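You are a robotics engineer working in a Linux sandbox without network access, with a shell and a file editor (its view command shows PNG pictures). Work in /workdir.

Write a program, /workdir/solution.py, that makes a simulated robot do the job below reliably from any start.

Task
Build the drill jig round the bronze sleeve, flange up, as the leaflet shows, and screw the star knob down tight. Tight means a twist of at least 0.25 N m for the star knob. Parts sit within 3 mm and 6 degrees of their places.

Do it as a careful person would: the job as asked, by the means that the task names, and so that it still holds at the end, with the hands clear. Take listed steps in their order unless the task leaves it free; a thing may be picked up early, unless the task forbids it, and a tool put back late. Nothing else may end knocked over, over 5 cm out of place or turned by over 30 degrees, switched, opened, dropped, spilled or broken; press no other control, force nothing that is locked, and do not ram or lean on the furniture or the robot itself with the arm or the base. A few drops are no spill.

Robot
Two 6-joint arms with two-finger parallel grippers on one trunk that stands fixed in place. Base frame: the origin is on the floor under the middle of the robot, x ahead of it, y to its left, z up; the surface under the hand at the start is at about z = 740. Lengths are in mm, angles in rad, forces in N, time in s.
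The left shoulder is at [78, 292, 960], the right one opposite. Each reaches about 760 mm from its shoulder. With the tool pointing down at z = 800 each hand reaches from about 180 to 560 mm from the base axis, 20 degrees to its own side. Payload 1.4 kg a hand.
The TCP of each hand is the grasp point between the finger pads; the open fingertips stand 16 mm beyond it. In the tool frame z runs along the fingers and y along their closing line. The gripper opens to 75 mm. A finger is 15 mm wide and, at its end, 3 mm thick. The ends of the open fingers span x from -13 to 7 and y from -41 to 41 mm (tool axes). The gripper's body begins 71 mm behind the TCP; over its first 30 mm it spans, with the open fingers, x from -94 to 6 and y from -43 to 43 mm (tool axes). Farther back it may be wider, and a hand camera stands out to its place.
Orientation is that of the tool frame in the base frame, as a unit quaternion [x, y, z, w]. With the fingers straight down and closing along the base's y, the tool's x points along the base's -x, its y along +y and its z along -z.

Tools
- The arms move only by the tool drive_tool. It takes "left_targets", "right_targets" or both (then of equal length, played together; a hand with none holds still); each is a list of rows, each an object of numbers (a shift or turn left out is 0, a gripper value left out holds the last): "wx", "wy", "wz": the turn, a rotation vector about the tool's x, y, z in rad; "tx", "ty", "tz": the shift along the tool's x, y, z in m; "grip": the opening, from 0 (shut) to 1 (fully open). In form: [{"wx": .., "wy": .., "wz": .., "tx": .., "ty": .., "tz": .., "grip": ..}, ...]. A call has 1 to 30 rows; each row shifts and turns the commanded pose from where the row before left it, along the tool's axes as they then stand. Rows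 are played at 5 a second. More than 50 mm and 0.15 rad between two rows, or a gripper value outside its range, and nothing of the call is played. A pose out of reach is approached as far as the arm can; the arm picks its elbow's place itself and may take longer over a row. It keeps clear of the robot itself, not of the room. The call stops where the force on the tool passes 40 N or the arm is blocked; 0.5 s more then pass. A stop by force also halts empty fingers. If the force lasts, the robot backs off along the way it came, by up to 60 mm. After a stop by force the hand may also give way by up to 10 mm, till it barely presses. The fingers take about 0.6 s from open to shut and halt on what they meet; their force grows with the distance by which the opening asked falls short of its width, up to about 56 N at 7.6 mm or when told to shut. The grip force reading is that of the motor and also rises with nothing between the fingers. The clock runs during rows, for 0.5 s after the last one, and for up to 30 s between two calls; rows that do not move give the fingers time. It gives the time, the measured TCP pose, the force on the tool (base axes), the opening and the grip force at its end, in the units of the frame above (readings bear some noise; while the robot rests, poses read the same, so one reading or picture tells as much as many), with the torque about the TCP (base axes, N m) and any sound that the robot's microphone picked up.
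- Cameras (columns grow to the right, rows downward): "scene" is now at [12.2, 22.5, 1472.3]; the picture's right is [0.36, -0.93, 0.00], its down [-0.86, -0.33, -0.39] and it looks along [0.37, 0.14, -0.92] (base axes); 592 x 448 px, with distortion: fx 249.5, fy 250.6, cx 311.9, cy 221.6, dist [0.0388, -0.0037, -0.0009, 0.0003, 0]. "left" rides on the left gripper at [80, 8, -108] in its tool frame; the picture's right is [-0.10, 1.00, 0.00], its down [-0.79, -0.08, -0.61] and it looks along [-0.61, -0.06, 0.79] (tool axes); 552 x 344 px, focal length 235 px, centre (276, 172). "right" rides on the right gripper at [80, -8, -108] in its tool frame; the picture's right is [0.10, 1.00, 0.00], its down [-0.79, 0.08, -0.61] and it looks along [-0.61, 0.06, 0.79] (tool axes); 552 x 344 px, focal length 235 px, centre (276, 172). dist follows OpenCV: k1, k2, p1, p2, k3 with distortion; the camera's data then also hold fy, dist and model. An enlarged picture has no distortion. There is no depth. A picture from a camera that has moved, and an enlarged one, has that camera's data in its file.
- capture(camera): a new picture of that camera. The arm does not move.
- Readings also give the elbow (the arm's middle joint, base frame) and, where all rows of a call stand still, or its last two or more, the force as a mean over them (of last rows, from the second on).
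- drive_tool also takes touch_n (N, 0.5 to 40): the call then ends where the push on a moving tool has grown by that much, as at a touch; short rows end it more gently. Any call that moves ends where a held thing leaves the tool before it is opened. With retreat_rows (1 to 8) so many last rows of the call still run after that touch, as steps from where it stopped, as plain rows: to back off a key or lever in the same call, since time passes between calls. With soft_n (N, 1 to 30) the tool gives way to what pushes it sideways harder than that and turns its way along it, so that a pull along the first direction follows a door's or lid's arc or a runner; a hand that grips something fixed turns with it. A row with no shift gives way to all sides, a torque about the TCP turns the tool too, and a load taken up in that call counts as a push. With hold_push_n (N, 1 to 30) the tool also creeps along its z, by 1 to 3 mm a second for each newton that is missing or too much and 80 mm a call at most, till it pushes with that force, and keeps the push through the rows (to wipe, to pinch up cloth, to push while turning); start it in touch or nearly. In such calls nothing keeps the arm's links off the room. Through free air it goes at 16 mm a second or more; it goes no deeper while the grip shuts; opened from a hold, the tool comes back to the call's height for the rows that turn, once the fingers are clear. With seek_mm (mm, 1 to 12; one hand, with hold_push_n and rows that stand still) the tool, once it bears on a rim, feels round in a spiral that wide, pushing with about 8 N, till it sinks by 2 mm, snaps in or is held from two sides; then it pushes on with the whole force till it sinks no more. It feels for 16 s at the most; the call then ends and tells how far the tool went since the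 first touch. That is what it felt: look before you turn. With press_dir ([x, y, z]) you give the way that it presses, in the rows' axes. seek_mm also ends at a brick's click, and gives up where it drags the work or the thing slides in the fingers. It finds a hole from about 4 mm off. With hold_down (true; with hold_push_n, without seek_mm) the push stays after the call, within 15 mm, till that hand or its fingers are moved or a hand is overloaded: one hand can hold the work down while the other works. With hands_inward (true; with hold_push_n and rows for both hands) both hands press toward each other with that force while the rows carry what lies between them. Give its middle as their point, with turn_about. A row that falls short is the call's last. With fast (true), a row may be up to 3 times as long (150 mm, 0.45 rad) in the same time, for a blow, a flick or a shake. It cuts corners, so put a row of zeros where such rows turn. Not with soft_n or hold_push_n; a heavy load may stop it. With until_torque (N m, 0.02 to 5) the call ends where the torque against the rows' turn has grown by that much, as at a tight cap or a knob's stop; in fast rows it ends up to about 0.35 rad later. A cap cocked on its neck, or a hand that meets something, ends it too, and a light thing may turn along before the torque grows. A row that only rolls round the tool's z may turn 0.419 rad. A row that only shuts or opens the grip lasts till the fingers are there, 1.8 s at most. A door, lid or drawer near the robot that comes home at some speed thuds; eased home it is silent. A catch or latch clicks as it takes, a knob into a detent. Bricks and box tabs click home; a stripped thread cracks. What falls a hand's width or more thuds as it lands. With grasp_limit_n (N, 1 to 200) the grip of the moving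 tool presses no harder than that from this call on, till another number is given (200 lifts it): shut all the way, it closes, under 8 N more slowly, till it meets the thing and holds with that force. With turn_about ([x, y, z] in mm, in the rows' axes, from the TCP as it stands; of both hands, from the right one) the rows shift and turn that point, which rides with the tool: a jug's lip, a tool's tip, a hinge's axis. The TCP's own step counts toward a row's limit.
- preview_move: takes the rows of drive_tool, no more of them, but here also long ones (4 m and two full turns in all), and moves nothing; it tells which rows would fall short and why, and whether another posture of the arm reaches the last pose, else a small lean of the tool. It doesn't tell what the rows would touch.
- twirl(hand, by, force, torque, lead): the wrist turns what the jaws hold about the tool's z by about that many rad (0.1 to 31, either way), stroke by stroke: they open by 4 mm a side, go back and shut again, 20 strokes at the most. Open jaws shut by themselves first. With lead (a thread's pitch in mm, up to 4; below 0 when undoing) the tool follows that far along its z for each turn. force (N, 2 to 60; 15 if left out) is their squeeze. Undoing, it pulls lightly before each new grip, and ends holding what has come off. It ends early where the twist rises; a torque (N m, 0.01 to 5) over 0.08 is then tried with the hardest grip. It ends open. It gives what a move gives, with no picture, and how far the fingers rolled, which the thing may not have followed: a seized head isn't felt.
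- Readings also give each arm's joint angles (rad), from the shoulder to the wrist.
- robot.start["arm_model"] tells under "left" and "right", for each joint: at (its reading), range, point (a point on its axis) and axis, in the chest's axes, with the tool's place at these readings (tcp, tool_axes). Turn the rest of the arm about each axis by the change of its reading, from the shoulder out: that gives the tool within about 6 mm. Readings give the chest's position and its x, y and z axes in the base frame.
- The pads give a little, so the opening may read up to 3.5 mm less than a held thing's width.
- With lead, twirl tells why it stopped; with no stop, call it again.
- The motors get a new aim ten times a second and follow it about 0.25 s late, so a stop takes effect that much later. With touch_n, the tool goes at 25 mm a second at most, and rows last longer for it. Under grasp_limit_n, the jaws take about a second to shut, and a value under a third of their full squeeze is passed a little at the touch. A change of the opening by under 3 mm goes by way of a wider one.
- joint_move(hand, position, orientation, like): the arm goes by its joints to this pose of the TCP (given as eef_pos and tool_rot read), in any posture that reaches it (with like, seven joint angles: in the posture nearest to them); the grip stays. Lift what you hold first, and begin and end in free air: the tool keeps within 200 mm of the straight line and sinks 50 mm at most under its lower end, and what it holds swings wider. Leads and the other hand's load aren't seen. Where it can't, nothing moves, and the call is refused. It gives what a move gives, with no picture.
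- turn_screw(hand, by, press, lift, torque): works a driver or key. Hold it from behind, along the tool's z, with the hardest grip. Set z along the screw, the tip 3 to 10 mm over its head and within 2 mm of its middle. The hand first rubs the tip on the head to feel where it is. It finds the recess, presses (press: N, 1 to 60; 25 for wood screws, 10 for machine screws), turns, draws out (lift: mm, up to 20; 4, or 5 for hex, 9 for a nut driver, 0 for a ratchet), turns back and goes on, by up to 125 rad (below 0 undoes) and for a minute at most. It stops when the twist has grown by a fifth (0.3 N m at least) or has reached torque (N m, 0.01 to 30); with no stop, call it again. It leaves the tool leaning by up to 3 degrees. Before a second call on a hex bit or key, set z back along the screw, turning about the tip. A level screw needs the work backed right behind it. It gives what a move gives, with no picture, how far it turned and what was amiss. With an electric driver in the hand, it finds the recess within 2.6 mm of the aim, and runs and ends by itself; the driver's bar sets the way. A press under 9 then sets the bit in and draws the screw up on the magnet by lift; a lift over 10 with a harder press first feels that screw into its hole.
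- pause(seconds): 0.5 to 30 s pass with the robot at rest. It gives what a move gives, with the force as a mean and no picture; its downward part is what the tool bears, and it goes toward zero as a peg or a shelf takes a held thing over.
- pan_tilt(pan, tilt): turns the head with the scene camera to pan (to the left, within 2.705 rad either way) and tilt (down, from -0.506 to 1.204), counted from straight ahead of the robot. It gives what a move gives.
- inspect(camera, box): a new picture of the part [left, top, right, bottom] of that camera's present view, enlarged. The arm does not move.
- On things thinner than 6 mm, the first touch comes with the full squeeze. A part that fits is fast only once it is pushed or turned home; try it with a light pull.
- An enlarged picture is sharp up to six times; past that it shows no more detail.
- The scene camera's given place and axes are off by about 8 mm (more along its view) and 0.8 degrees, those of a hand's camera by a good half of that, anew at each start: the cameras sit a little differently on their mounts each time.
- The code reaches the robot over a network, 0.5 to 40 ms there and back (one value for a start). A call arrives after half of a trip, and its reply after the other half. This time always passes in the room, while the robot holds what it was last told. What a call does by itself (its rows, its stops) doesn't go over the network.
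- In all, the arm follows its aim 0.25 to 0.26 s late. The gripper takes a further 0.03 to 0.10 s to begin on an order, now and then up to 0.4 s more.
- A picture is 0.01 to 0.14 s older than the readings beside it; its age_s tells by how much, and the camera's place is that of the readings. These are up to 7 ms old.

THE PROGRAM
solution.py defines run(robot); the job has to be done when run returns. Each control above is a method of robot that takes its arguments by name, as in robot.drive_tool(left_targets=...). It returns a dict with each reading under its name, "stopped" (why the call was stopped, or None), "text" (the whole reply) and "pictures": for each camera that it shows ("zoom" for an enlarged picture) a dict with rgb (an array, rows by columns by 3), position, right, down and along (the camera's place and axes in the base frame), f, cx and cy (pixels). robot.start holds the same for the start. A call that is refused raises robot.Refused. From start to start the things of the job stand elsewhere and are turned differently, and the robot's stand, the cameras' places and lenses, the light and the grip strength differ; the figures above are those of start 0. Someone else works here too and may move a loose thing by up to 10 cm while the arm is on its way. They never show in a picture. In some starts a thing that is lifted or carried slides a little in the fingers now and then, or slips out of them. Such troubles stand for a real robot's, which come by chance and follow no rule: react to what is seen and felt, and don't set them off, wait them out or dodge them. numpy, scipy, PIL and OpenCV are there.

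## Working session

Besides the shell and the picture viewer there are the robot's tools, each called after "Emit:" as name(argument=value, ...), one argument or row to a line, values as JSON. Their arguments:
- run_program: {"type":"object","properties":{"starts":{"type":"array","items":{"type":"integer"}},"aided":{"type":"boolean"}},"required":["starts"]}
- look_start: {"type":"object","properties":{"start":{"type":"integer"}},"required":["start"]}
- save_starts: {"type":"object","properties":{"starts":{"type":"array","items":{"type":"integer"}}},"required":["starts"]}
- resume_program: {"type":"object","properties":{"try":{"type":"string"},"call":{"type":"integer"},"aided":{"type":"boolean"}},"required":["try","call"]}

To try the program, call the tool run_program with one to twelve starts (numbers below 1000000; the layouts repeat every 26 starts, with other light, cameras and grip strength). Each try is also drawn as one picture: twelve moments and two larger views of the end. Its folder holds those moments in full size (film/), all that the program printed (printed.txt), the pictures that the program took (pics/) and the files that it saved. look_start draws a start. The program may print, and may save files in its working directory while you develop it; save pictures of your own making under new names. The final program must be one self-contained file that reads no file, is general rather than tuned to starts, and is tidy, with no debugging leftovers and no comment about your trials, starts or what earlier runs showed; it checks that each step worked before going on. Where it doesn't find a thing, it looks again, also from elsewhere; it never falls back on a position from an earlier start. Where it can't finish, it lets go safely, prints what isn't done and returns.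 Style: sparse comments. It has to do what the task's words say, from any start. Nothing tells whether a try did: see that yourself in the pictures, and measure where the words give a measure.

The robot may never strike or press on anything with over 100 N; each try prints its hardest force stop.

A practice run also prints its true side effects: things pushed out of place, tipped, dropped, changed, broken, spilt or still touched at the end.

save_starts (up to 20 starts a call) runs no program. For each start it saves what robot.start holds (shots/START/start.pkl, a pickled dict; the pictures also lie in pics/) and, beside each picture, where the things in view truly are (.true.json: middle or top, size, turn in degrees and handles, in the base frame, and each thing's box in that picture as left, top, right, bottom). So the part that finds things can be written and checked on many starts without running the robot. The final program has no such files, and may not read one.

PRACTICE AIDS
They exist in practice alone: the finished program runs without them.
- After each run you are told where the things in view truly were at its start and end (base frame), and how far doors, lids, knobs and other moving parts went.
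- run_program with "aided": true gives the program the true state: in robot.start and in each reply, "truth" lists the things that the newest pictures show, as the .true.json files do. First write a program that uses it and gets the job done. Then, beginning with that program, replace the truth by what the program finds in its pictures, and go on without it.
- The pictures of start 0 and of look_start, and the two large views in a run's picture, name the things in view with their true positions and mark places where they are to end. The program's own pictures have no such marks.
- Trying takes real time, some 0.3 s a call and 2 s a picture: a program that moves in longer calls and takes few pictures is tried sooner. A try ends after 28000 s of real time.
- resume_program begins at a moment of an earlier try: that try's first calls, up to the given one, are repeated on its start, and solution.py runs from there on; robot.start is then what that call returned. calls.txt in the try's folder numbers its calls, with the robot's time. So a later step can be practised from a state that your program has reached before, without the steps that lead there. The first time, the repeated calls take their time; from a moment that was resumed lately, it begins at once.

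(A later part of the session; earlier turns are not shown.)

View /workdir/pics/a.png

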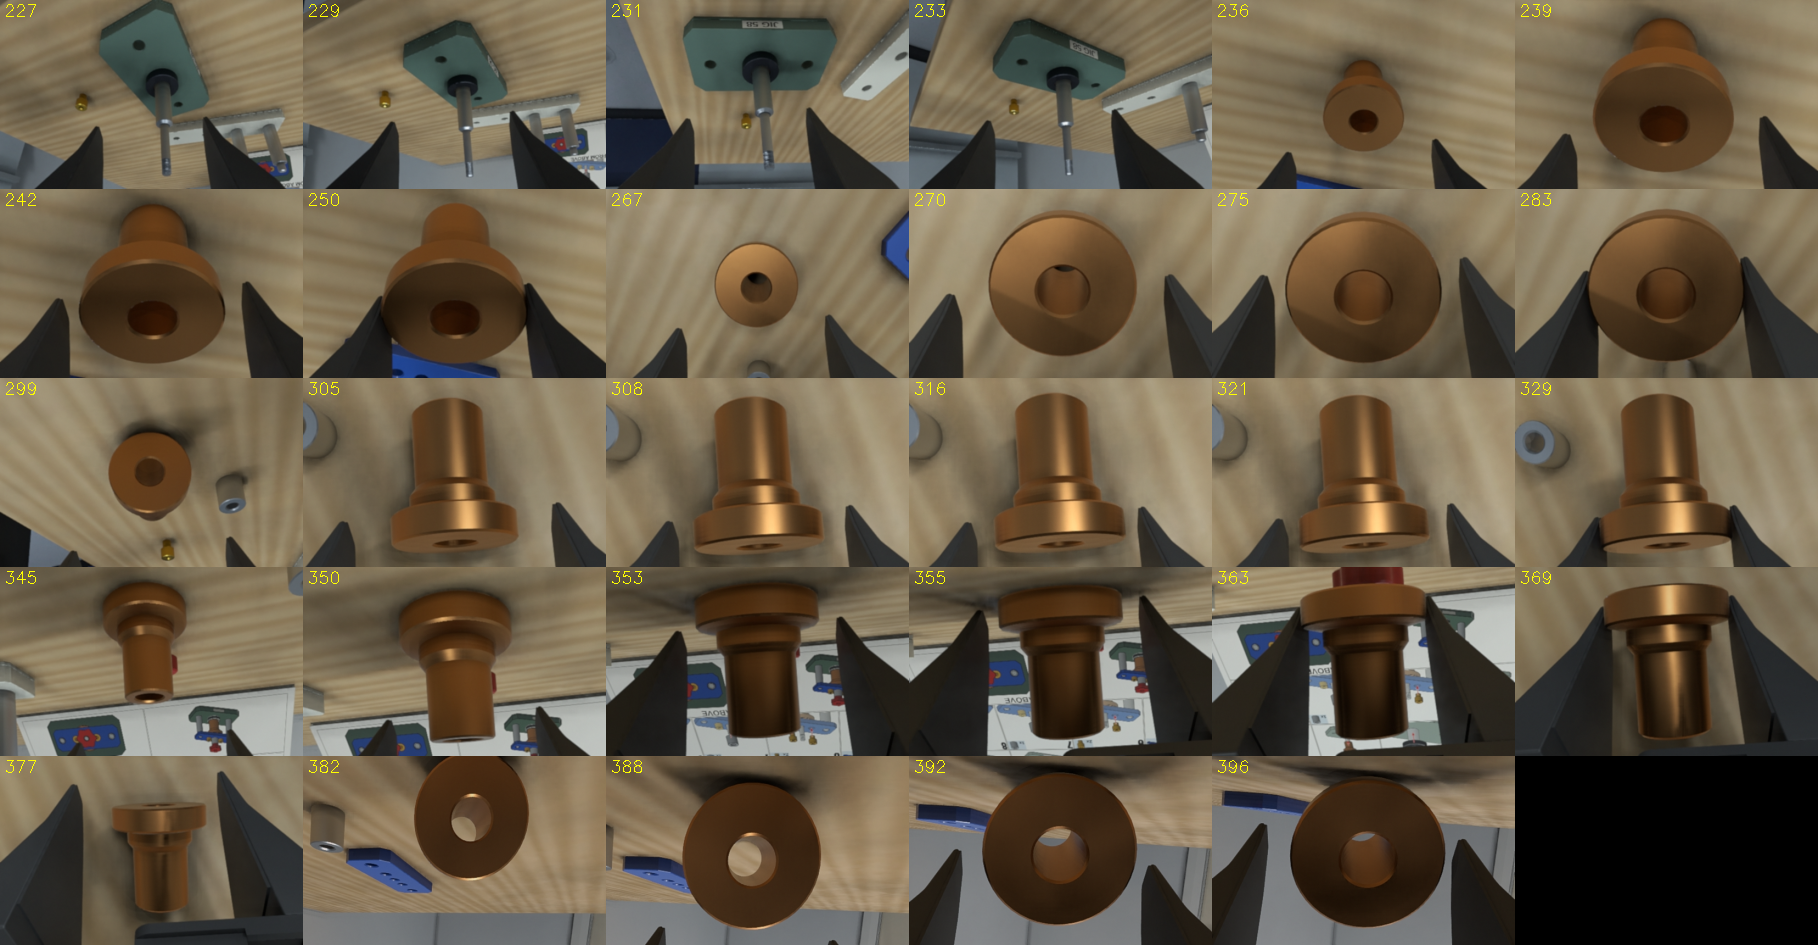

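```bash
cd /workdir/dev && ls && cat files.txt && cat final.sh build.sh && wc -l *.py
```

```text
arm.py
bak032
build.sh
cal.py
dbg.py
dims.json
e1.py
e10.py
e2.py
e3.py
e4.py
e5.py
e6.py
e7.py
e8.py
e9.py
err1.pkl
err1.py
err2.py
exp_base.py
exp_reach.py
files.txt
final.sh
final034.py
fing.pkl
fing.py
hook.py
ins.py
ins2.py
job.py
job_027.py
job_old.py
job_v1.py
jp.py
kin.py
kv.py
lay1.pkl
lay10.pkl
lay11.pkl
lay12.pkl
lay13.pkl
lay14.pkl
lay15.pkl
lay16.pkl
lay17.pkl
lay18.pkl
lay19.pkl
lay2.pkl
lay20.pkl
lay3.pkl
lay4.pkl
lay5.pkl
lay6.pkl
lay7.pkl
lay8.pkl
lay9.pkl
log.txt
mklay.py
mont.py
o1.txt
o2.txt
off.py
parts.py
plan.py
plan0.py
plan1.py
plan2.py
plan3.py
plan4.py
plan_027.py
plan_v1.py
pshapes.py
pv.py
reach.py
see.py
see_v1.py
sub.py
sv0.py
sv1.py
sv2.py
sv3.py
t.py
t1.py
tidy1.py
tools.py
unused.py
vis.py
world.py
world_old.py
world_v1.py
kin.py vis.py parts.py arm.py see.py world.py plan.py job.py dbg.py
#!/bin/bash
cd /workdir/dev; cat kin.py vis.py parts.py arm.py see.py world.py plan.py job.py | grep -v '#D$' > ${1:-/workdir/solution.py}; python3 unused.py ${1:-/workdir/solution.py}
#!/bin/bash
cd /workdir/dev; cat "$@" > ../solution.py; python3 -m pyflakes ../solution.py 2>/dev/null; python3 -c "import ast;ast.parse(open('../solution.py').read())"
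   219 arm.py
    50 cal.py
    43 dbg.py
    35 e1.py
    29 e10.py
    18 e2.py
    34 e3.py
    32 e4.py
    19 e5.py
    16 e6.py
    44 e7.py
    24 e8.py
    29 e9.py
    20 err1.py
    33 err2.py
    42 exp_base.py
    21 exp_reach.py
  2216 final034.py
    57 fing.py
    24 hook.py
     8 ins.py
    13 ins2.py
   711 job.py
   609 job_027.py
   331 job_old.py
   492 job_v1.py
     8 jp.py
   116 kin.py
    16 kv.py
     8 mklay.py
    13 mont.py
    14 off.py
   140 parts.py
   322 plan.py
    13 plan0.py
    31 plan1.py
    28 plan2.py
    33 plan3.py
    46 plan4.py
   240 plan_027.py
   195 plan_v1.py
    46 pshapes.py
    23 pv.py
    11 reach.py
   232 see.py
   172 see_v1.py
     9 sub.py
    30 sv0.py
    14 sv1.py
    23 sv2.py
    10 sv3.py
     8 t.py
    11 t1.py
   350 tidy1.py
    13 tools.py
    26 unused.py
   294 vis.py
   226 world.py
   119 world_old.py
   214 world_v1.py
  8223 total
```

```bash
cd /workdir/dev && cat kin.py arm.py
```

```text
"""Builds the drill jig round the bronze sleeve and screws the star knob down tight.

The head's camera surveys the table. Each arm learns the error of its joint readings from views of the jig's base.
Parts are found, taken and fitted by matching their edges in the hand's camera; after a setback the table is surveyed
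anew. Lengths are in mm, angles in rad, forces in N; poses are 4 x 4 matrices.
"""
from collections import Counter, namedtuple
from functools import lru_cache

import cv2
import numpy as np
from scipy.optimize import least_squares
from scipy.spatial import ConvexHull, cKDTree
from scipy.spatial.transform import Rotation as Rot

# ---- Geometry and kinematics ----

UP = np.array([0.0, 0.0, 1.0])
SIDE = {"left": 1.0, "right": -1.0}
UPPER, FORE, FORE_BEND = 264.0, 252.24, 0.2402
WRIST, HAND, HAND_OFF = 73.9, 166.4, 44.0
Q_LOW = np.array([-2.5, -1.53, 0.30, -1.535, -1.5, -2.059])
Q_HIGH = np.array([2.5, 2.05, 3.05, 1.535, 1.5, 2.059])


def rot(v):
    return Rot.from_rotvec(v).as_matrix()


def rotvec(R):
    return Rot.from_matrix(R).as_rotvec()


def rx(a):
    c, s = np.cos(a), np.sin(a)
    return np.array([[1, 0, 0], [0, c, -s], [0, s, c]])


def ry(a):
    c, s = np.cos(a), np.sin(a)
    return np.array([[c, 0, s], [0, 1, 0], [-s, 0, c]])


def rz(a):
    c, s = np.cos(a), np.sin(a)
    return np.array([[c, -s, 0], [s, c, 0], [0, 0, 1]])


def pose(R=None, p=(0, 0, 0)):
    T = np.eye(4)
    if R is not None:
        T[:3, :3] = R
    T[:3, 3] = p
    return T


def inv(T):
    return pose(T[:3, :3].T, -T[:3, :3].T @ T[:3, 3])


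def apply(T, P):
    return np.asarray(P, float) @ T[:3, :3].T + T[:3, 3]


def unit(v):
    return v / np.linalg.norm(v)


def wrap(a, period=2 * np.pi):
    return (a + period / 2) % period - period / 2


def tool_axes(yaw, lean=0.0):
    """Fingers down, camera behind them as seen along yaw, tips leaning forward."""
    return rz(yaw) @ ry(np.pi - lean)


def chain(hand, q):
    """Points and axes of the six joints, and the tool's pose."""
    R = rz(q[0])
    y = R[:, 1]
    p0 = np.array([60.0, 300.0 * SIDE[hand], 960.0])
    p1 = p0 + 20 * R[:, 0]
    p2 = p1 + UPPER * (R @ ry(q[1]))[:, 2]
    p3 = p2 + FORE * (R @ ry(q[1] + q[2] - FORE_BEND))[:, 2]
    R = R @ ry(q[1] + q[2] + q[3])
    p4 = p3 + WRIST * R[:, 2]
    x = R[:, 0]
    R = R @ rx(q[4]) @ rz(q[5])
    T = pose(R, p4 + HAND * R[:, 2] + HAND_OFF * R[:, 0])
    return np.array([p0, p1, p2, p3, p4, p4]), np.array([UP, y, y, y, x, R[:, 2]]), T


def fk(hand, q):
    return chain(hand, q)[2]


def ik(hand, T, stretch=False):
    """Joint angles for a pose; out of reach, None or with stretch those of the arm stretched toward it."""
    R = T[:3, :3]
    w = T[:3, 3] - HAND * R[:, 2] - HAND_OFF * R[:, 0] - [60.0, 300.0 * SIDE[hand], 960.0]
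    yaw = np.arctan2(w[1], w[0])
    L = rz(-yaw) @ R
    pitch = np.arctan2(L[0, 2], L[2, 2]) % (2 * np.pi)
    side = -np.arcsin(np.clip(L[1, 2], -1, 1))
    roll = np.arctan2(L[1, 0], L[1, 1])
    r = np.hypot(w[0], w[1]) - 20 - WRIST * np.sin(pitch)
    z = w[2] - WRIST * np.cos(pitch)
    c = (r * r + z * z - UPPER ** 2 - FORE ** 2) / (2 * UPPER * FORE)
    if abs(c) > 1 and not stretch:
        return None
    c = np.clip(c, -1, 0.998 if stretch else 1)
    bend = np.arccos(c)
    q1 = np.arctan2(r, z) - np.arctan2(FORE * np.sin(bend), UPPER + FORE * c)
    q2 = bend + FORE_BEND
    return np.array([yaw, q1, q2, pitch - q1 - q2, side, roll])


# ---- One arm ----

TABLE = 740.0
MOUNT = {"left": pose(rot([-0.49606, -0.54801, 1.60175]), [79.8, 7.7, -108.3]),
         "right": pose(rot([-0.53347, -0.48423, 1.4158]), [79.8, -7.7, -108.3])}
FRICTION = np.array([5, 13, 13, 9, 8, 7]) * 1e-3
STIFFNESS = np.array([80, 80, 80, 10, 10, 10]) * 1e3
SHAKE = FRICTION * [1, 1, -1, 1, 1, 1]


class Setback(Exception):
    """A step went wrong in a way that calls for a new look and another go."""


def blend(A, B, s):
    return pose(A[:3, :3] @ rot(s * rotvec(A[:3, :3].T @ B[:3, :3])), A[:3, 3] + s * (B[:3, 3] - A[:3, 3]))


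def shifted(T, d):
    return pose(T[:3, :3], T[:3, 3] + d)


def angle_between(A, B):
    return np.linalg.norm(rotvec(A[:3, :3].T @ B[:3, :3]))


def steps_between(A, B, step, turn):
    return int(max(1, np.ceil(np.linalg.norm(B[:3, 3] - A[:3, 3]) / step), np.ceil(angle_between(A, B) / turn)))


def tremble(path, first, last):
    """The path with a dither about the size of the joints' friction."""
    sizes = np.linspace(first, last, len(path))
    return [q + SHAKE * size * (-1) ** k for k, (q, size) in enumerate(zip(path, sizes))] + path[-1:] * 2


class Arm:
    """One arm. Its methods take and give true poses; `offsets` are what its joint readings lack."""

    def __init__(self, robot, hand):
        self.robot, self.hand = robot, hand
        self.shoulder = np.array([60.0, 300.0 * SIDE[hand]])
        self.offsets, self.mount = np.zeros(6), MOUNT[hand]
        self.finger_mount, self.sightings = None, []
        self.reply = robot.start
        self.opening, self.load = 75, None
        self.force, self.force_at = np.zeros(3), np.zeros(3)
        self.resync()

    def read_pose(self):
        return pose(Rot.from_quat(self.reply[self.hand + "_tool_rot"]).as_matrix(), self.reply[self.hand + "_eef_pos"])

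    def read_joints(self):
        return ik(self.hand, self.read_pose(), stretch=True)

    def resync(self):
        self.order, self.trim, self.force = self.read_pose(), np.zeros(6), np.zeros(3)
        self.aim = self.joints()

    def check_order(self):
        """In free air the arm rests near its order; if it does not, a stop has left the robot with another one."""
        free = fk(self.hand, self.read_joints() + self.lead(self.aim, self.force))
        if steps_between(self.order, free, 30, 0.08) > 1:
            print("ORDER", self.order[:3, 3] - free[:3, 3], angle_between(self.order, free))  #D
            self.order, self.trim = free, np.zeros(6)
            self.play([self.aim] * 4)

    def joints(self):
        return self.read_joints() + self.offsets

    def pose(self):
        return fk(self.hand, self.joints())

    def target(self):
        return fk(self.hand, self.aim)

    def width(self):
        return self.reply[self.hand + "_gripper_width"]

    def solve(self, T, slack=0.02):
        q = ik(self.hand, T)
        if q is None:
            return None
        low, high = np.minimum(q, q - self.offsets), np.maximum(q, q - self.offsets)
        in_range = np.all(low > Q_LOW + slack) and np.all(high < Q_HIGH - slack)
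        return q if in_range and self.trunk_room(q) > 0 else None

    def trunk_room(self, q):
        """How far the hand is from the zone where the robot guards its own frame."""
        P = apply(fk(self.hand, q - self.offsets), hand_shape(75).skin)
        return (P[:, 0] + 0.6 * np.maximum(P[:, 2] - 900, 0)).min() - 170

    def nearest(self, T):
        low, high = Q_LOW + np.maximum(self.offsets, 0), Q_HIGH + np.minimum(self.offsets, 0)
        return np.clip(ik(self.hand, T, stretch=True), low, high)

    def lead(self, q, force):
        """How far the soft joints must be led past q to exert that force at the tool's point force_at."""
        P, axes, T = chain(self.hand, q)
        return np.cross(axes, apply(T, self.force_at) - P) @ force / STIFFNESS

    def play(self, path, opening=None, force=None, **options):
        """Drive through a list of joint angles, one row each, while the exerted force goes over to a new one."""
        if opening is not None:
            self.opening = opening
        forces = np.linspace(self.force, self.force if force is None else force, max(len(path) - 3, 2))
        self.force = forces[-1]
        orders = []
        for k, q in enumerate(path):
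            last = orders[-1] if orders else self.order
            lead = self.lead(q, forces[min(k, len(forces) - 1)])
            goal = fk(self.hand, np.clip(q - self.offsets + self.trim + lead, Q_LOW, Q_HIGH))
            n = steps_between(last, goal, 48, 0.145)
            orders += [blend(last, goal, k / n) for k in range(1, n + 1)]
        for first in range(0, len(orders), 30):
            rows = []
            for T in orders[first:first + 30]:
                D = inv(self.order) @ T
                values = np.r_[rotvec(D[:3, :3]), D[:3, 3] / 1000, self.opening / 75]
                rows.append(dict(zip(("wx", "wy", "wz", "tx", "ty", "tz", "grip"), map(float, values))))
                self.order = T
            self.reply = self.robot.drive_tool(**{self.hand + "_targets": rows}, **options)
            trace(self)  #D
            if self.reply["stopped"] or "out of reach" in self.reply["text"]:
                print("STOP", self.reply["clock"], self.reply["stopped"], [l for l in self.reply["text"].split("\n") if "reach" in l])  #D
                self.resync()
                if self.load and "left the tool" in self.reply["text"]:
                    raise Setback(f"the {self.load.thing.kind} slipped out")
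                return False
        self.aim = path[-1]
        return True

    def line(self, A, B, step):
        n = steps_between(A, B, step, 0.1)
        return [self.nearest(blend(A, B, k / n)) for k in range(1, n + 1)]

    def straight(self, T, step=20.0, **options):
        return self.play(self.line(self.target(), T, step), **options)

    def ease(self, T, step=2.5, size=1.2, force=None):
        """A slow straight move with a tremble that keeps the joints from sticking."""
        path = self.line(self.target(), T, step)
        return self.play(tremble(path + path[-1:] * 4, size, size), force=force)

    def settle(self, T, tip=(0, 0, 0), within=0.6, level=2.0, first=2.4):
        """Come to rest at T, till the point tip of the tool is that near its place sideways and in height."""
        q = self.nearest(T)
        T = fk(self.hand, q)
        path = self.line(self.target(), T, 10) + tremble([q] * int(first * 5), first, 0.5)
        for _ in range(7):
            if not self.play(path):
                return False
            now = self.pose()
            miss = apply(now, tip) - apply(T, tip)
            turn = angle_between(now, T)
            if np.hypot(*miss[:2]) < within and abs(miss[2]) < level and turn < 0.015:
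                break
            self.trim = np.clip(self.trim + 0.8 * (q - self.joints()), -0.1, 0.1)
            path = tremble([q] * 4, 1.3, 0.9)
        SETTLE.append((_, within, *miss, turn, q[2]))  #D
        return True

    def grip(self, opening, **options):
        return self.play([self.aim] * 4, opening, **options)

    def photo(self, box):
        pic = Picture(self.robot.inspect(camera=self.hand, box=[float(v) for v in box])["pictures"]["zoom"])
        pic.joints, pic.tool = self.read_joints(), self.pose()
        pic.place = pic.tool @ self.mount
        return pic

    def zoom(self, points, margin=12.0):
        """An enlarged picture that holds the points and a margin in mm round them."""
        local = apply(inv(self.pose() @ self.mount), points)
        depth = np.maximum(local[:, 2:], 30.0)
        uv, pad = [276, 172] + 235 * local[:, :2] / depth, 235 * margin / depth
        frame = np.array([552.0, 344.0])
        low, high = np.clip((uv - pad).min(0), 0, frame), np.clip((uv + pad).max(0), 0, frame)
        size = frame * np.clip(((high - low) / frame).max(), 1 / 6, 1)
        corner = np.clip((low + high - size) / 2, 0, frame - size)
        return self.photo([*corner, *(corner + size)])

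    def find_fingers(self):
        """How the camera sits on the gripper, from the open fingers' outlines."""
        pic = self.photo([156, 100, 396, 250])
        pic.place = MOUNT[self.hand]
        fingers = Shape()
        fingers.lines = hand_shape(75).lines
        fits = [fit_shape(pic, fingers, T, [4, 4, 4, 0.004, 0.004, 0.004], reach=10, prior=np.eye(4))
                for _, T in scan(pic, fingers, [pose(p=[0, 0, z]) for z in range(-12, 13, 3)], 14)]
        best = max(fits, key=lambda f: f.support, default=NO_FIT)
        print("fingers", self.hand, round(best.support, 2), best.T[:3, 3])  #D
        if best.support > 0.7:
            self.mount = self.finger_mount = inv(best.T) @ MOUNT[self.hand]
        return best.support > 0.7

    def calibrate(self):
        """Joint offsets that make all sightings show a base that stands still and upright on the table."""
        stands = list({id(s.stand): s.stand for s in self.sightings}.values())

        def mount(x):
            return pose(rot(x[6:9] * 0.005)) @ self.finger_mount

        def misses(x):
            out = [x]
            for s in self.sightings:
                k = 9 + 3 * [id(p) for p in stands].index(id(s.stand))
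                T, mm, rad = s.stand
                base = T @ pose(rz(x[k + 2] * rad), [x[k] * mm, x[k + 1] * mm, 0])
                D = inv(base) @ fk(self.hand, s.joints + x[:6] * 0.035) @ mount(x) @ s.in_camera
                out.append(s.weight @ np.r_[apply(D, 60 * UP) - 60 * UP, rotvec(D[:3, :3])])
            return np.concatenate(out)

        found = least_squares(misses, np.zeros(9 + 3 * len(stands)), loss="soft_l1", f_scale=2.0)
        self.aim = self.aim + found.x[:6] * 0.035 - self.offsets
        self.offsets, self.mount = found.x[:6] * 0.035, mount(found.x)
        return np.abs(found.fun[len(found.x):]).max()
```

```bash
cd /workdir/dev && sed -n 1,380p job.py
```

```text
# ---- Handling and fitting ----

TIGHT = 0.55  # N m as read at the wrist, which includes the joints' friction
PATIENCE = 45
PECKS = np.array([(0, 0), (-1.5, 0), (0.7, 1.3), (0.7, -1.3), (-0.8, 1.4), (-0.8, -1.4), (1.6, 0)])


class Load:
    """A held part and its pose in the hand."""

    def __init__(self, thing, grasp):
        self.thing, self.grasp, self.threaded, self.stowings = thing, grasp, False, 0

    def lean(self):
        return np.arctan2(-self.grasp[0, 2], -self.grasp[2, 2])

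    def tool(self, T):
        return T @ inv(self.grasp)

    def squared(self):
        """The grasp with the part turned about its own axis till its y axis lies along the closing line."""
        return self.grasp @ pose(rz(np.arctan2(-self.grasp[1, 0], self.grasp[1, 1])))


def swivelled(T, angle, about):
    return pose(rz(angle), about - rz(angle) @ about) @ T


def holding(thing, way):
    return thing.level() @ way.turn @ inv(grasp_for(thing, way.lean))


class Handler(Planner):
    """Takes, carries and stands things."""

    def sight(self, arm, thing, radius):
        """The best fit of a thing within radius of its supposed place, in the hand's camera."""
        pic = arm.zoom(thing.points(), 0.8 * radius + 4)
        covers, rough = self.covers(pic, arm, thing), radius > 10
        T, give = (thing.T, 0.05) if thing.lying() else (thing.level(), 0.008)
        turns = (0, -0.2, 0.2, -0.4, 0.4) if thing.lying() else SWIVELS.get(thing.kind, (0,))
        poses = [shifted(swivelled(T, a, thing.middle()), z * UP) for a in turns for z in (0, -8, 8)]
        spread = [radius, radius, min(radius / 2, 5), give, give, 0.2 if len(turns) > 1 else 1e-4]
        fit = search(pic, thing.shape, poses if rough else poses[:1], radius, spread, covers, 10, slack=0.006)
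        if rough and LOOKS[thing.kind].tilts and fit.support < (0.6 if thing.standing() else 0.8):
            xy, levels = thing.middle()[:2], thing.points()[:, 2].min() + np.array([0, -9, 9, 20])
            poses = [resting(thing.shape, xy, a, level=z) for z in levels for a in SWIVELS.get(thing.kind, (0,))]
            spread = [radius, radius, 5, 0.008, 0.008, 0.2]
            standing = search(pic, thing.shape, poses, radius, spread, covers, 10, slack=0.004)
            fallen = fallen_fit(pic, thing.kind, xy, levels, radius, covers)
            other = max(standing, fallen, key=lambda f: f.support * (f.seen > 25))
            print("  other state %.2f / %.2f" % (other.support, fit.support), other.seen, other.T[:3, 2])  #D
            fit = other if other.support > max(fit.support * (fit.seen > 25) + 0.06, 0.58) else fit
        keep("locate " + thing.kind, pic, thing.shape, fit.T, covers)  #D
        print("  locate", thing.kind, "%.2f" % fit.support, fit.seen, fit.T[:3, 3], fit.T[:3, 3] - thing.T[:3, 3], "" if fit.T[2, 2] > .95 else fit.T[:3, 2])  #D
        return fit

    def locate(self, arm, thing, radius):
        """Put a thing's place right; gives how far it was off."""
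        fit = self.sight(arm, thing, radius)
        if fit.support < 0.47 or fit.seen < 25:
            thing.doubt = ASTRAY
            raise Setback(f"the {thing.kind} is not where it was")
        middle = apply(fit.T, UP * thing.shape.height / 2)
        twin = min(self.of_kind(thing.kind), key=lambda t: np.linalg.norm(t.middle() - middle))
        error = middle - twin.middle()
        twin.T, thing.T, thing.doubt = thing.T, fit.T, 3.0
        return error

    def regard(self, arm, thing, tool):
        """Bring the open hand near that pose and find the thing; what was surveyed with it is off by as much."""
        back = 50 + thing.points()[:, 2].max() - apply(tool, 15 * UP)[2]
        arm.opening = 75
        self.travel(arm, shifted(tool, -back * unit(tool[:3, 2] - 0.5 * UP)))
        steady = thing.doubt >= SCENE_DOUBT and thing.standing()
        error = self.locate(arm, thing, 12 + 2 * thing.doubt) * [1, 1, 0]
        for other in self.things:
            if steady and other.doubt >= SCENE_DOUBT and np.linalg.norm(error) < 25:
                other.T = shifted(other.T, error)

    def close_in(self, arm, thing, way):
        """Bring the open fingers round a thing; tells whether it stayed in sight and in its place."""
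        def tool(z=0.0):
            return shifted(holding(thing, way), z * UP)

        def in_place(radius):
            fit = self.sight(arm, thing, radius)
            if fit.seen >= 25:
                thing.T, thing.doubt = (fit.T, 3.0) if fit.support >= 0.42 else (thing.T, SCENE_DOUBT - 1)
            return fit.support >= 0.42 or fit.seen < 25

        over = min(thing.points()[:, 2].max() - apply(tool(), 15 * UP)[2], 42) + 10
        others = self.nearby(thing.T[:3, 3], thing)
        others = others[others[:, 2] > thing.points()[:, 2].min() + 2]
        spare = next((s for s in (22, 16) if clearance(tool(), thing.gape(s), others) > 6), 10)
        arm.opening = thing.gape(spare)
        self.travel(arm, tool(over))
        arm.settle(tool(over), PINCH, 2.0, 4.0)
        if not in_place(6):
            return False
        arm.settle(tool(9), PINCH, 1.5, 3.0, first=1.4)
        if not thing.standing() and not in_place(4):
            return False
        for _ in range(3):
            arm.settle(tool(), PINCH, 0.9, 1.5, first=1.2)
            seen = in_place(4)
            miss = np.linalg.norm(apply(arm.pose(), PINCH) - apply(tool(), PINCH))
            print("  at grasp", apply(arm.pose(), PINCH) - apply(tool(), PINCH))  #D
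            if not seen or miss < 2.0:
                break
        if seen and miss < 4.0:
            return True
        self.withdraw(arm, over)
        return False

    def take_hold(self, arm, thing, way):
        """Shut the fingers on a thing; gives its pose in the hand."""
        place = thing.T if thing.kind == "knob" and thing.lying() else thing.level()
        grasp, opening = inv(arm.pose()) @ place @ way.turn, arm.opening
        grasp[1, 3] -= apply(grasp, UP * thing.shape.height / 2)[1]
        arm.grip(thing.gape(5))
        arm.grip(0, grasp_limit_n=200)
        print("  width", arm.width(), arm.reply[arm.hand + "_finger_force"])  #D
        if not thing.width - 5 < arm.width() < thing.gape(3):
            arm.grip(opening)
            self.withdraw(arm, 30)
            raise Setback(f"the fingers missed the {thing.kind}")
        return grasp

    def check_hold(self, arm):
        if arm.width() < arm.load.thing.width - 6:
            raise Setback(f"the {arm.load.thing.kind} slipped out")

    def view_load(self, arm):
        """See how the held part sits in the hand."""
        self.check_hold(arm)
        thing, grasp = arm.load.thing, arm.load.grasp
        pic = arm.zoom(apply(arm.pose() @ grasp, thing.shape.skin), 7)
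        covers, T, axes = self.covers(pic, arm, thing), pic.tool @ grasp, pic.tool[:3, :3]
        spread = [4, 1, 4, 0.015, 0.1, 0.02 if thing.standing() else 0.05]
        fit = fit_shape(pic, thing.shape, T, spread, covers, 14, axes=axes)
        if fit.support < 0.65:
            swung = [pic.tool @ nudge(np.eye(4), np.array([0, 0, z, 0, a, 0]), PINCH) @ grasp @ pose(rz(spin))
                     for a in (-0.6, -0.45, -0.3, -0.15, 0, 0.15, 0.3, 0.45, 0.6) for z in (-4, 0, 4, 8)
                     for spin in (SWIVELS["knob"] if thing.kind == "knob" and thing.lying() else (0,))]
            fit = max([fit] + [fit_shape(pic, thing.shape, U, spread, covers, 10, axes=axes)
                               for _, U in scan(pic, thing.shape, swung, 9, covers, 5)], key=lambda f: f.support)
        keep("load " + thing.kind, pic, thing.shape, fit.T, covers)  #D
        D = inv(T) @ fit.T  #D
        print("  load %.2f" % fit.support, fit.seen, D[:3, 3], np.degrees(rotvec(D[:3, :3])), arm.width())  #D
        if fit.support > 0.4:
            arm.load.grasp = inv(pic.tool) @ fit.T

    def lift(self, arm, thing, way):
        """Take a part and lift it clear."""
        arm.load = Load(thing, self.take_hold(arm, thing, way))
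        self.things.remove(thing)
        start = arm.pose()
        arm.force_at = apply(arm.load.grasp, UP * thing.shape.height / 2)
        arm.ease(shifted(start, 3 * UP), 1.0, force=WEIGHTS[thing.kind] * UP)
        if thing.kind == "pillar" and thing.standing():
            arm.ease(shifted(start, 22 * UP), 1.5)
        clear = fk(arm.hand, arm.nearest(shifted(start, 42 * UP)))
        arm.straight(clear, 8)
        self.check_hold(arm)
        arm.settle(clear, PINCH, 3.0, 4.0, first=1.5)
        self.view_load(arm)

    def let_go(self, arm, thing):
        """Take the strain off the arm and open the fingers a little."""
        arm.play([arm.joints()] * 5, force=np.zeros(3))
        arm.load = None
        arm.grip(thing.gape(9))

    def withdraw(self, arm, rise=25.0):
        arm.ease(shifted(arm.target(), rise * UP), 4.0)

    def resting_place(self, arm, wish):
        """The tilt and pose at which the part, as it is now held, can be set down; like wish if that is given."""
        thing, grasp = arm.load.thing, arm.load.squared()
        wished = np.pi / 2 * (thing.kind == "pillar") if wish is None else np.arccos(min(wish[2, 2], 1))
        for tilt in sorted([0.0] + [a for a in LOOKS[thing.kind].tilts if a < np.pi], key=lambda a: abs(a - wished)):
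            held = attitude(thing, grasp, tilt)[1]
            if held is None:
                continue
            if wish is not None:
                ways = self.ways_to_place(arm, thing, grasp, held, apply(wish, UP * thing.shape.height / 2)[:2])
                if ways:
                    return tilt, min(ways, key=lambda w: w[0] + 8 * angle_between(w[1], wish))[1]
            spots = sorted(self.spots(thing, arm, np.arccos(-(held @ inv(grasp))[2, 2])), key=lambda s: s[0])[:12]
            best = cheapest((cost + rough, T) for rough, xy in spots
                            for cost, T in self.ways_to_place(arm, thing, grasp, held, xy)[:1])
            if best:
                return tilt, best[1]
        raise Setback(f"there is no room to put the {thing.kind} down")

    def put_down(self, arm, wish=None):
        """Set the held part on the table."""
        load, thing = arm.load, arm.load.thing
        for _ in range(3):
            grasp = load.squared()
            tilt, spot = self.resting_place(arm, wish)
            self.travel(arm, shifted(spot, 28 * UP) @ inv(grasp))
            arm.settle(shifted(spot, 28 * UP) @ inv(grasp), PINCH, 3.0, 4.0)
            self.view_load(arm)
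            if angle_between(grasp, load.squared()) < 0.06:
                break
        height = np.inf
        for depth in (12, 3, -5, -13, -21, -29):
            arm.ease(shifted(spot, depth * UP) @ inv(load.squared()), 2.0, force=(WEIGHTS[thing.kind] - 1.5) * UP)
            self.check_hold(arm)
            before, height = height, apply(arm.pose() @ load.grasp, thing.shape.skin)[:, 2].min()
            print("  down", depth, height - TABLE)  #D
            if before - height < 2.5:
                break
        else:
            raise Setback("the table was not felt")
        arm.ease(arm.pose(), force=-0.5 * UP)
        thing.T, thing.doubt = settled(thing.shape, arm.pose() @ (load.squared() if tilt else load.grasp), tilt), 3.0
        self.let_go(arm, thing)
        self.things.append(thing)
        self.withdraw(arm, thing.points()[:, 2].max() + 15 - apply(arm.pose(), 15 * UP)[2])
        self.locate(arm, thing, 8 if spot[2, 2] > 0.999 else 25)

    def drag(self, arm, thing, axes, shift):
        """Press the fingertips on a part and draw it over the table."""
        def tool(z):
            return shifted(pressing(thing, axes, shift)[0], z * UP)

        self.regard(arm, thing, tool(0))
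        arm.opening, arm.force_at = pressing(thing, axes, shift)[1], 15 * UP
        self.travel(arm, tool(14))
        for z in (14, 5):
            arm.settle(tool(z), arm.force_at, 1.2, 2.5)
            self.locate(arm, thing, 6)
        arm.settle(tool(2), arm.force_at, 1.0, 2.5, first=1.2)
        start, press = tool(-1), -(2.5 + 0.6 * WEIGHTS[thing.kind]) * UP
        arm.ease(start, 0.8, force=press)
        pull = 0.45 * (WEIGHTS[thing.kind] - press[2]) * unit(shift)
        print("  pressed", arm.pose()[:3, 3] - start[:3, 3])  #D
        arm.ease(shifted(start, 6 * unit(shift)), 1.0, force=press + pull)
        arm.ease(shifted(start, shift), 2.5)
        print("  dragged", arm.pose()[:3, 3] - start[:3, 3])  #D
        keep("dragged", arm.zoom(shifted(thing.T, shift)[None, :3, 3], 60))  #D
        thing.T = shifted(thing.T, (arm.pose() - start)[:3, 3] * [1, 1, 0])
        arm.ease(arm.pose(), force=np.zeros(3))
        self.withdraw(arm, 35)

    def slide(self, arm, way, shift):
        """Draw the jig over the table, taking part of its weight as long as the fingers hold the base itself."""
        jig = self.jig
        grasp = self.take_hold(arm, jig, way)
        start, relief = arm.pose(), 11.0 * (self.done < 2)
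        arm.force_at, pull = PINCH, 0.3 * (WEIGHTS["base"] - relief) * unit(shift)
        arm.ease(start, force=relief * UP)
        for share in np.linspace(0, 1, 2 + int(np.linalg.norm(shift) / 25))[1:]:
            goal = shifted(start, share * shift)
            moved = arm.ease(goal, 3.0, force=relief * UP + pull)
            lag = apply(goal, PINCH) - apply(arm.pose(), PINCH)
            print("  slide", lag, pull, np.degrees(rotvec(arm.pose()[:3, :3] @ goal[:3, :3].T)), arm.width(), arm.reply[arm.hand + "_contact_force"])  #D
            pull = pull + 0.2 * lag * [1, 1, 0]
            if not moved or np.linalg.norm(pull) > 25 or arm.width() < jig.width - 6:
                break
        jig.T, jig.doubt = upright(arm.pose() @ grasp @ inv(way.turn), jig.T[2, 3]), 6.0
        self.slid = True
        arm.ease(arm.pose(), force=np.zeros(3))
        self.let_go(arm, jig)
        arm.grip(jig.gape(22))
        self.withdraw(arm, STUD_TOP + 15 - jig.tips)
        self.locate(arm, jig, 15)


class Fitting:
    """Brings a held part to its seat on a fixture; turn is the one that suits the planned grasp."""

    def __init__(self, job, arm, load, step, fixture, turn, planned):
        self.job, self.arm, self.load, self.thing = job, arm, load, load.thing
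        self.step, self.fixture, self.yaw, self.planned = step, fixture, yaw_of(turn), planned
        self.weight = WEIGHTS[step.kind]

    def place(self, z, dx=0.0, dy=0.0):
        return self.fixture.T @ pose(rz(self.yaw), [self.step.x, 0, 0]) @ pose(p=[dx, dy, z])

    def tool(self, z, dx=0.0, dy=0.0):
        return self.load.tool(self.place(z, dx, dy))

    def part(self):
        """The part's pose over its hole or pin."""
        return inv(self.place(0)) @ self.arm.pose() @ self.load.grasp

    def view_fixture(self, *hiding):
        """Put the fixture's place right, unless too little of it shows; gives the picture."""
        fixture, arm = self.fixture, self.arm
        pic = arm.zoom(fixture.points(), 4 + fixture.doubt)
        covers, T = self.job.covers(pic, arm, fixture) + list(hiding), fixture.level()
        fit = NO_FIT
        if fixture.doubt <= 2:
            fit = fit_shape(pic, fixture.shape, T, [2, 2, 2, 0.006, 0.006, 0.02], covers, 8)
            if fit.seen < 60 or (fit.seen < 150 and fit.support < 0.45):
                return pic
        near, wide = (8 + 2 * fixture.doubt, (0,), (0, -5, 5)), (40, (0, -0.1, 0.1), (0, -8, 8, -16, 16))
        for radius, turns, lifts in (near, wide):
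            if fit.support < 0.45:
                poses = [T @ pose(rz(a), z * UP) for a in turns for z in lifts]
                fit = search(pic, fixture.shape, poses, radius, [6, 6, 4, 0.006, 0.006, 0.04], covers, 8)
        keep("jig", pic, fixture.shape, fit.T, covers)  #D
        print("  jig %.2f" % fit.support, fit.seen, fit.T[:3, 3] - fixture.T[:3, 3], np.degrees(fit.T[:2, 2]))  #D
        if fit.support < 0.45 or fit.seen < 30:
            fixture.doubt = ASTRAY
            raise Setback(f"the {fixture.kind} is not where it was")
        fixture.T, fixture.doubt = fit.T, 2.0
        return pic

    def look(self, at_load):
        self.job.check_hold(self.arm)
        if at_load:
            self.job.view_load(self.arm)
        self.view_fixture()
        print("  part at", self.part()[:3, 3], np.degrees(rotvec(self.part()[:3, :3])))  #D
        return self.part()

    def hover(self, z, dy, within, at_load):
        """Come to rest with the part at that height; tells whether it is seen to be in line."""
        for _ in range(3):
            self.arm.settle(self.tool(z, 0, dy), self.load.grasp[:3, 3], 0.6 * within, first=1.3)
            D, at_load = self.look(at_load), False
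            off = max(np.hypot(D[0, 3], D[1, 3] - dy) / within, angle_between(D, np.eye(4)) / 0.017)
            if off < 1 or self.swung():
                break
        return off < 2.5

    def swung(self):
        """Whether the part has turned so far in the fingers that its way has to be planned anew."""
        return self.part()[2, 3] > self.step.entries[0] - 3 and angle_between(self.planned, self.load.grasp) > 0.07

    def aside(self):
        """The side from which a plate comes in, so that it does not hide the pins."""
        sides = (-1, 1) if self.step.kind == "plate" else (0,)
        return min(sides, key=lambda k: abs(np.linalg.norm(self.tool(0, 0, 60 * k)[:2, 3] - self.arm.shoulder) - 330))

    def approach(self):
        """Come to rest over the fixture."""
        arm, height = self.arm, look_height(self.step)
        for _ in range(3):
            if angle_between(self.planned, self.load.grasp) > 0.07:
                cost, turn = self.job.best_fit(arm, self.thing, self.load.grasp, self.step, self.fixture)
                print("  replanned", cost, np.degrees([angle_between(self.planned, self.load.grasp), yaw_of(turn)]))  #D
                if cost == np.inf:
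                    raise Setback(f"the {self.step.kind} has turned in the fingers")
                self.yaw, self.planned = yaw_of(turn), self.load.grasp
            places = [self.tool(height, 0, dy * self.aside()) for dy in (70, 55, 42)]
            over = next((T for T in places if arm.solve(T) is not None), places[-1])
            self.fixture.doubt = max(self.fixture.doubt, 4.0)
            self.job.travel(arm, over)
            arm.settle(over, self.load.grasp[:3, 3], 3.0, 4.0)
            self.look(True)
            if not self.swung():
                return

    def entered(self, entry):
        self.job.check_hold(self.arm)
        return self.part()[2, 3] < entry - 4.5 and np.hypot(*self.part()[:2, 3]) < 8

    def enter(self, entry):
        """Get past a height where a hole has to meet a pin, pecking round the place if need be."""
        arm, pecks = self.arm, 0
        within = 2.0 if entry == STUD_TOP and self.step.kind in ("ring", "sleeve") else 1.0
        for attempt in range(len(PECKS)):
            if self.swung():
                self.approach()
            far = self.part()[2, 3] > entry + 25
            if entry == STUD_TOP and self.aside():
                self.hover(entry + 9, 30 * self.aside(), 3.0, attempt > 0)
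            elif far:
                arm.ease(self.tool(entry + 10), 4.0, force=self.weight * UP)
            if not self.hover(entry + 4.5, 0, within, attempt > 0 or far) or self.swung():
                continue
            aim, pecks = PECKS[pecks] - [1.2 * np.clip(self.load.lean(), -0.3, 0.7), 0], pecks + 1
```

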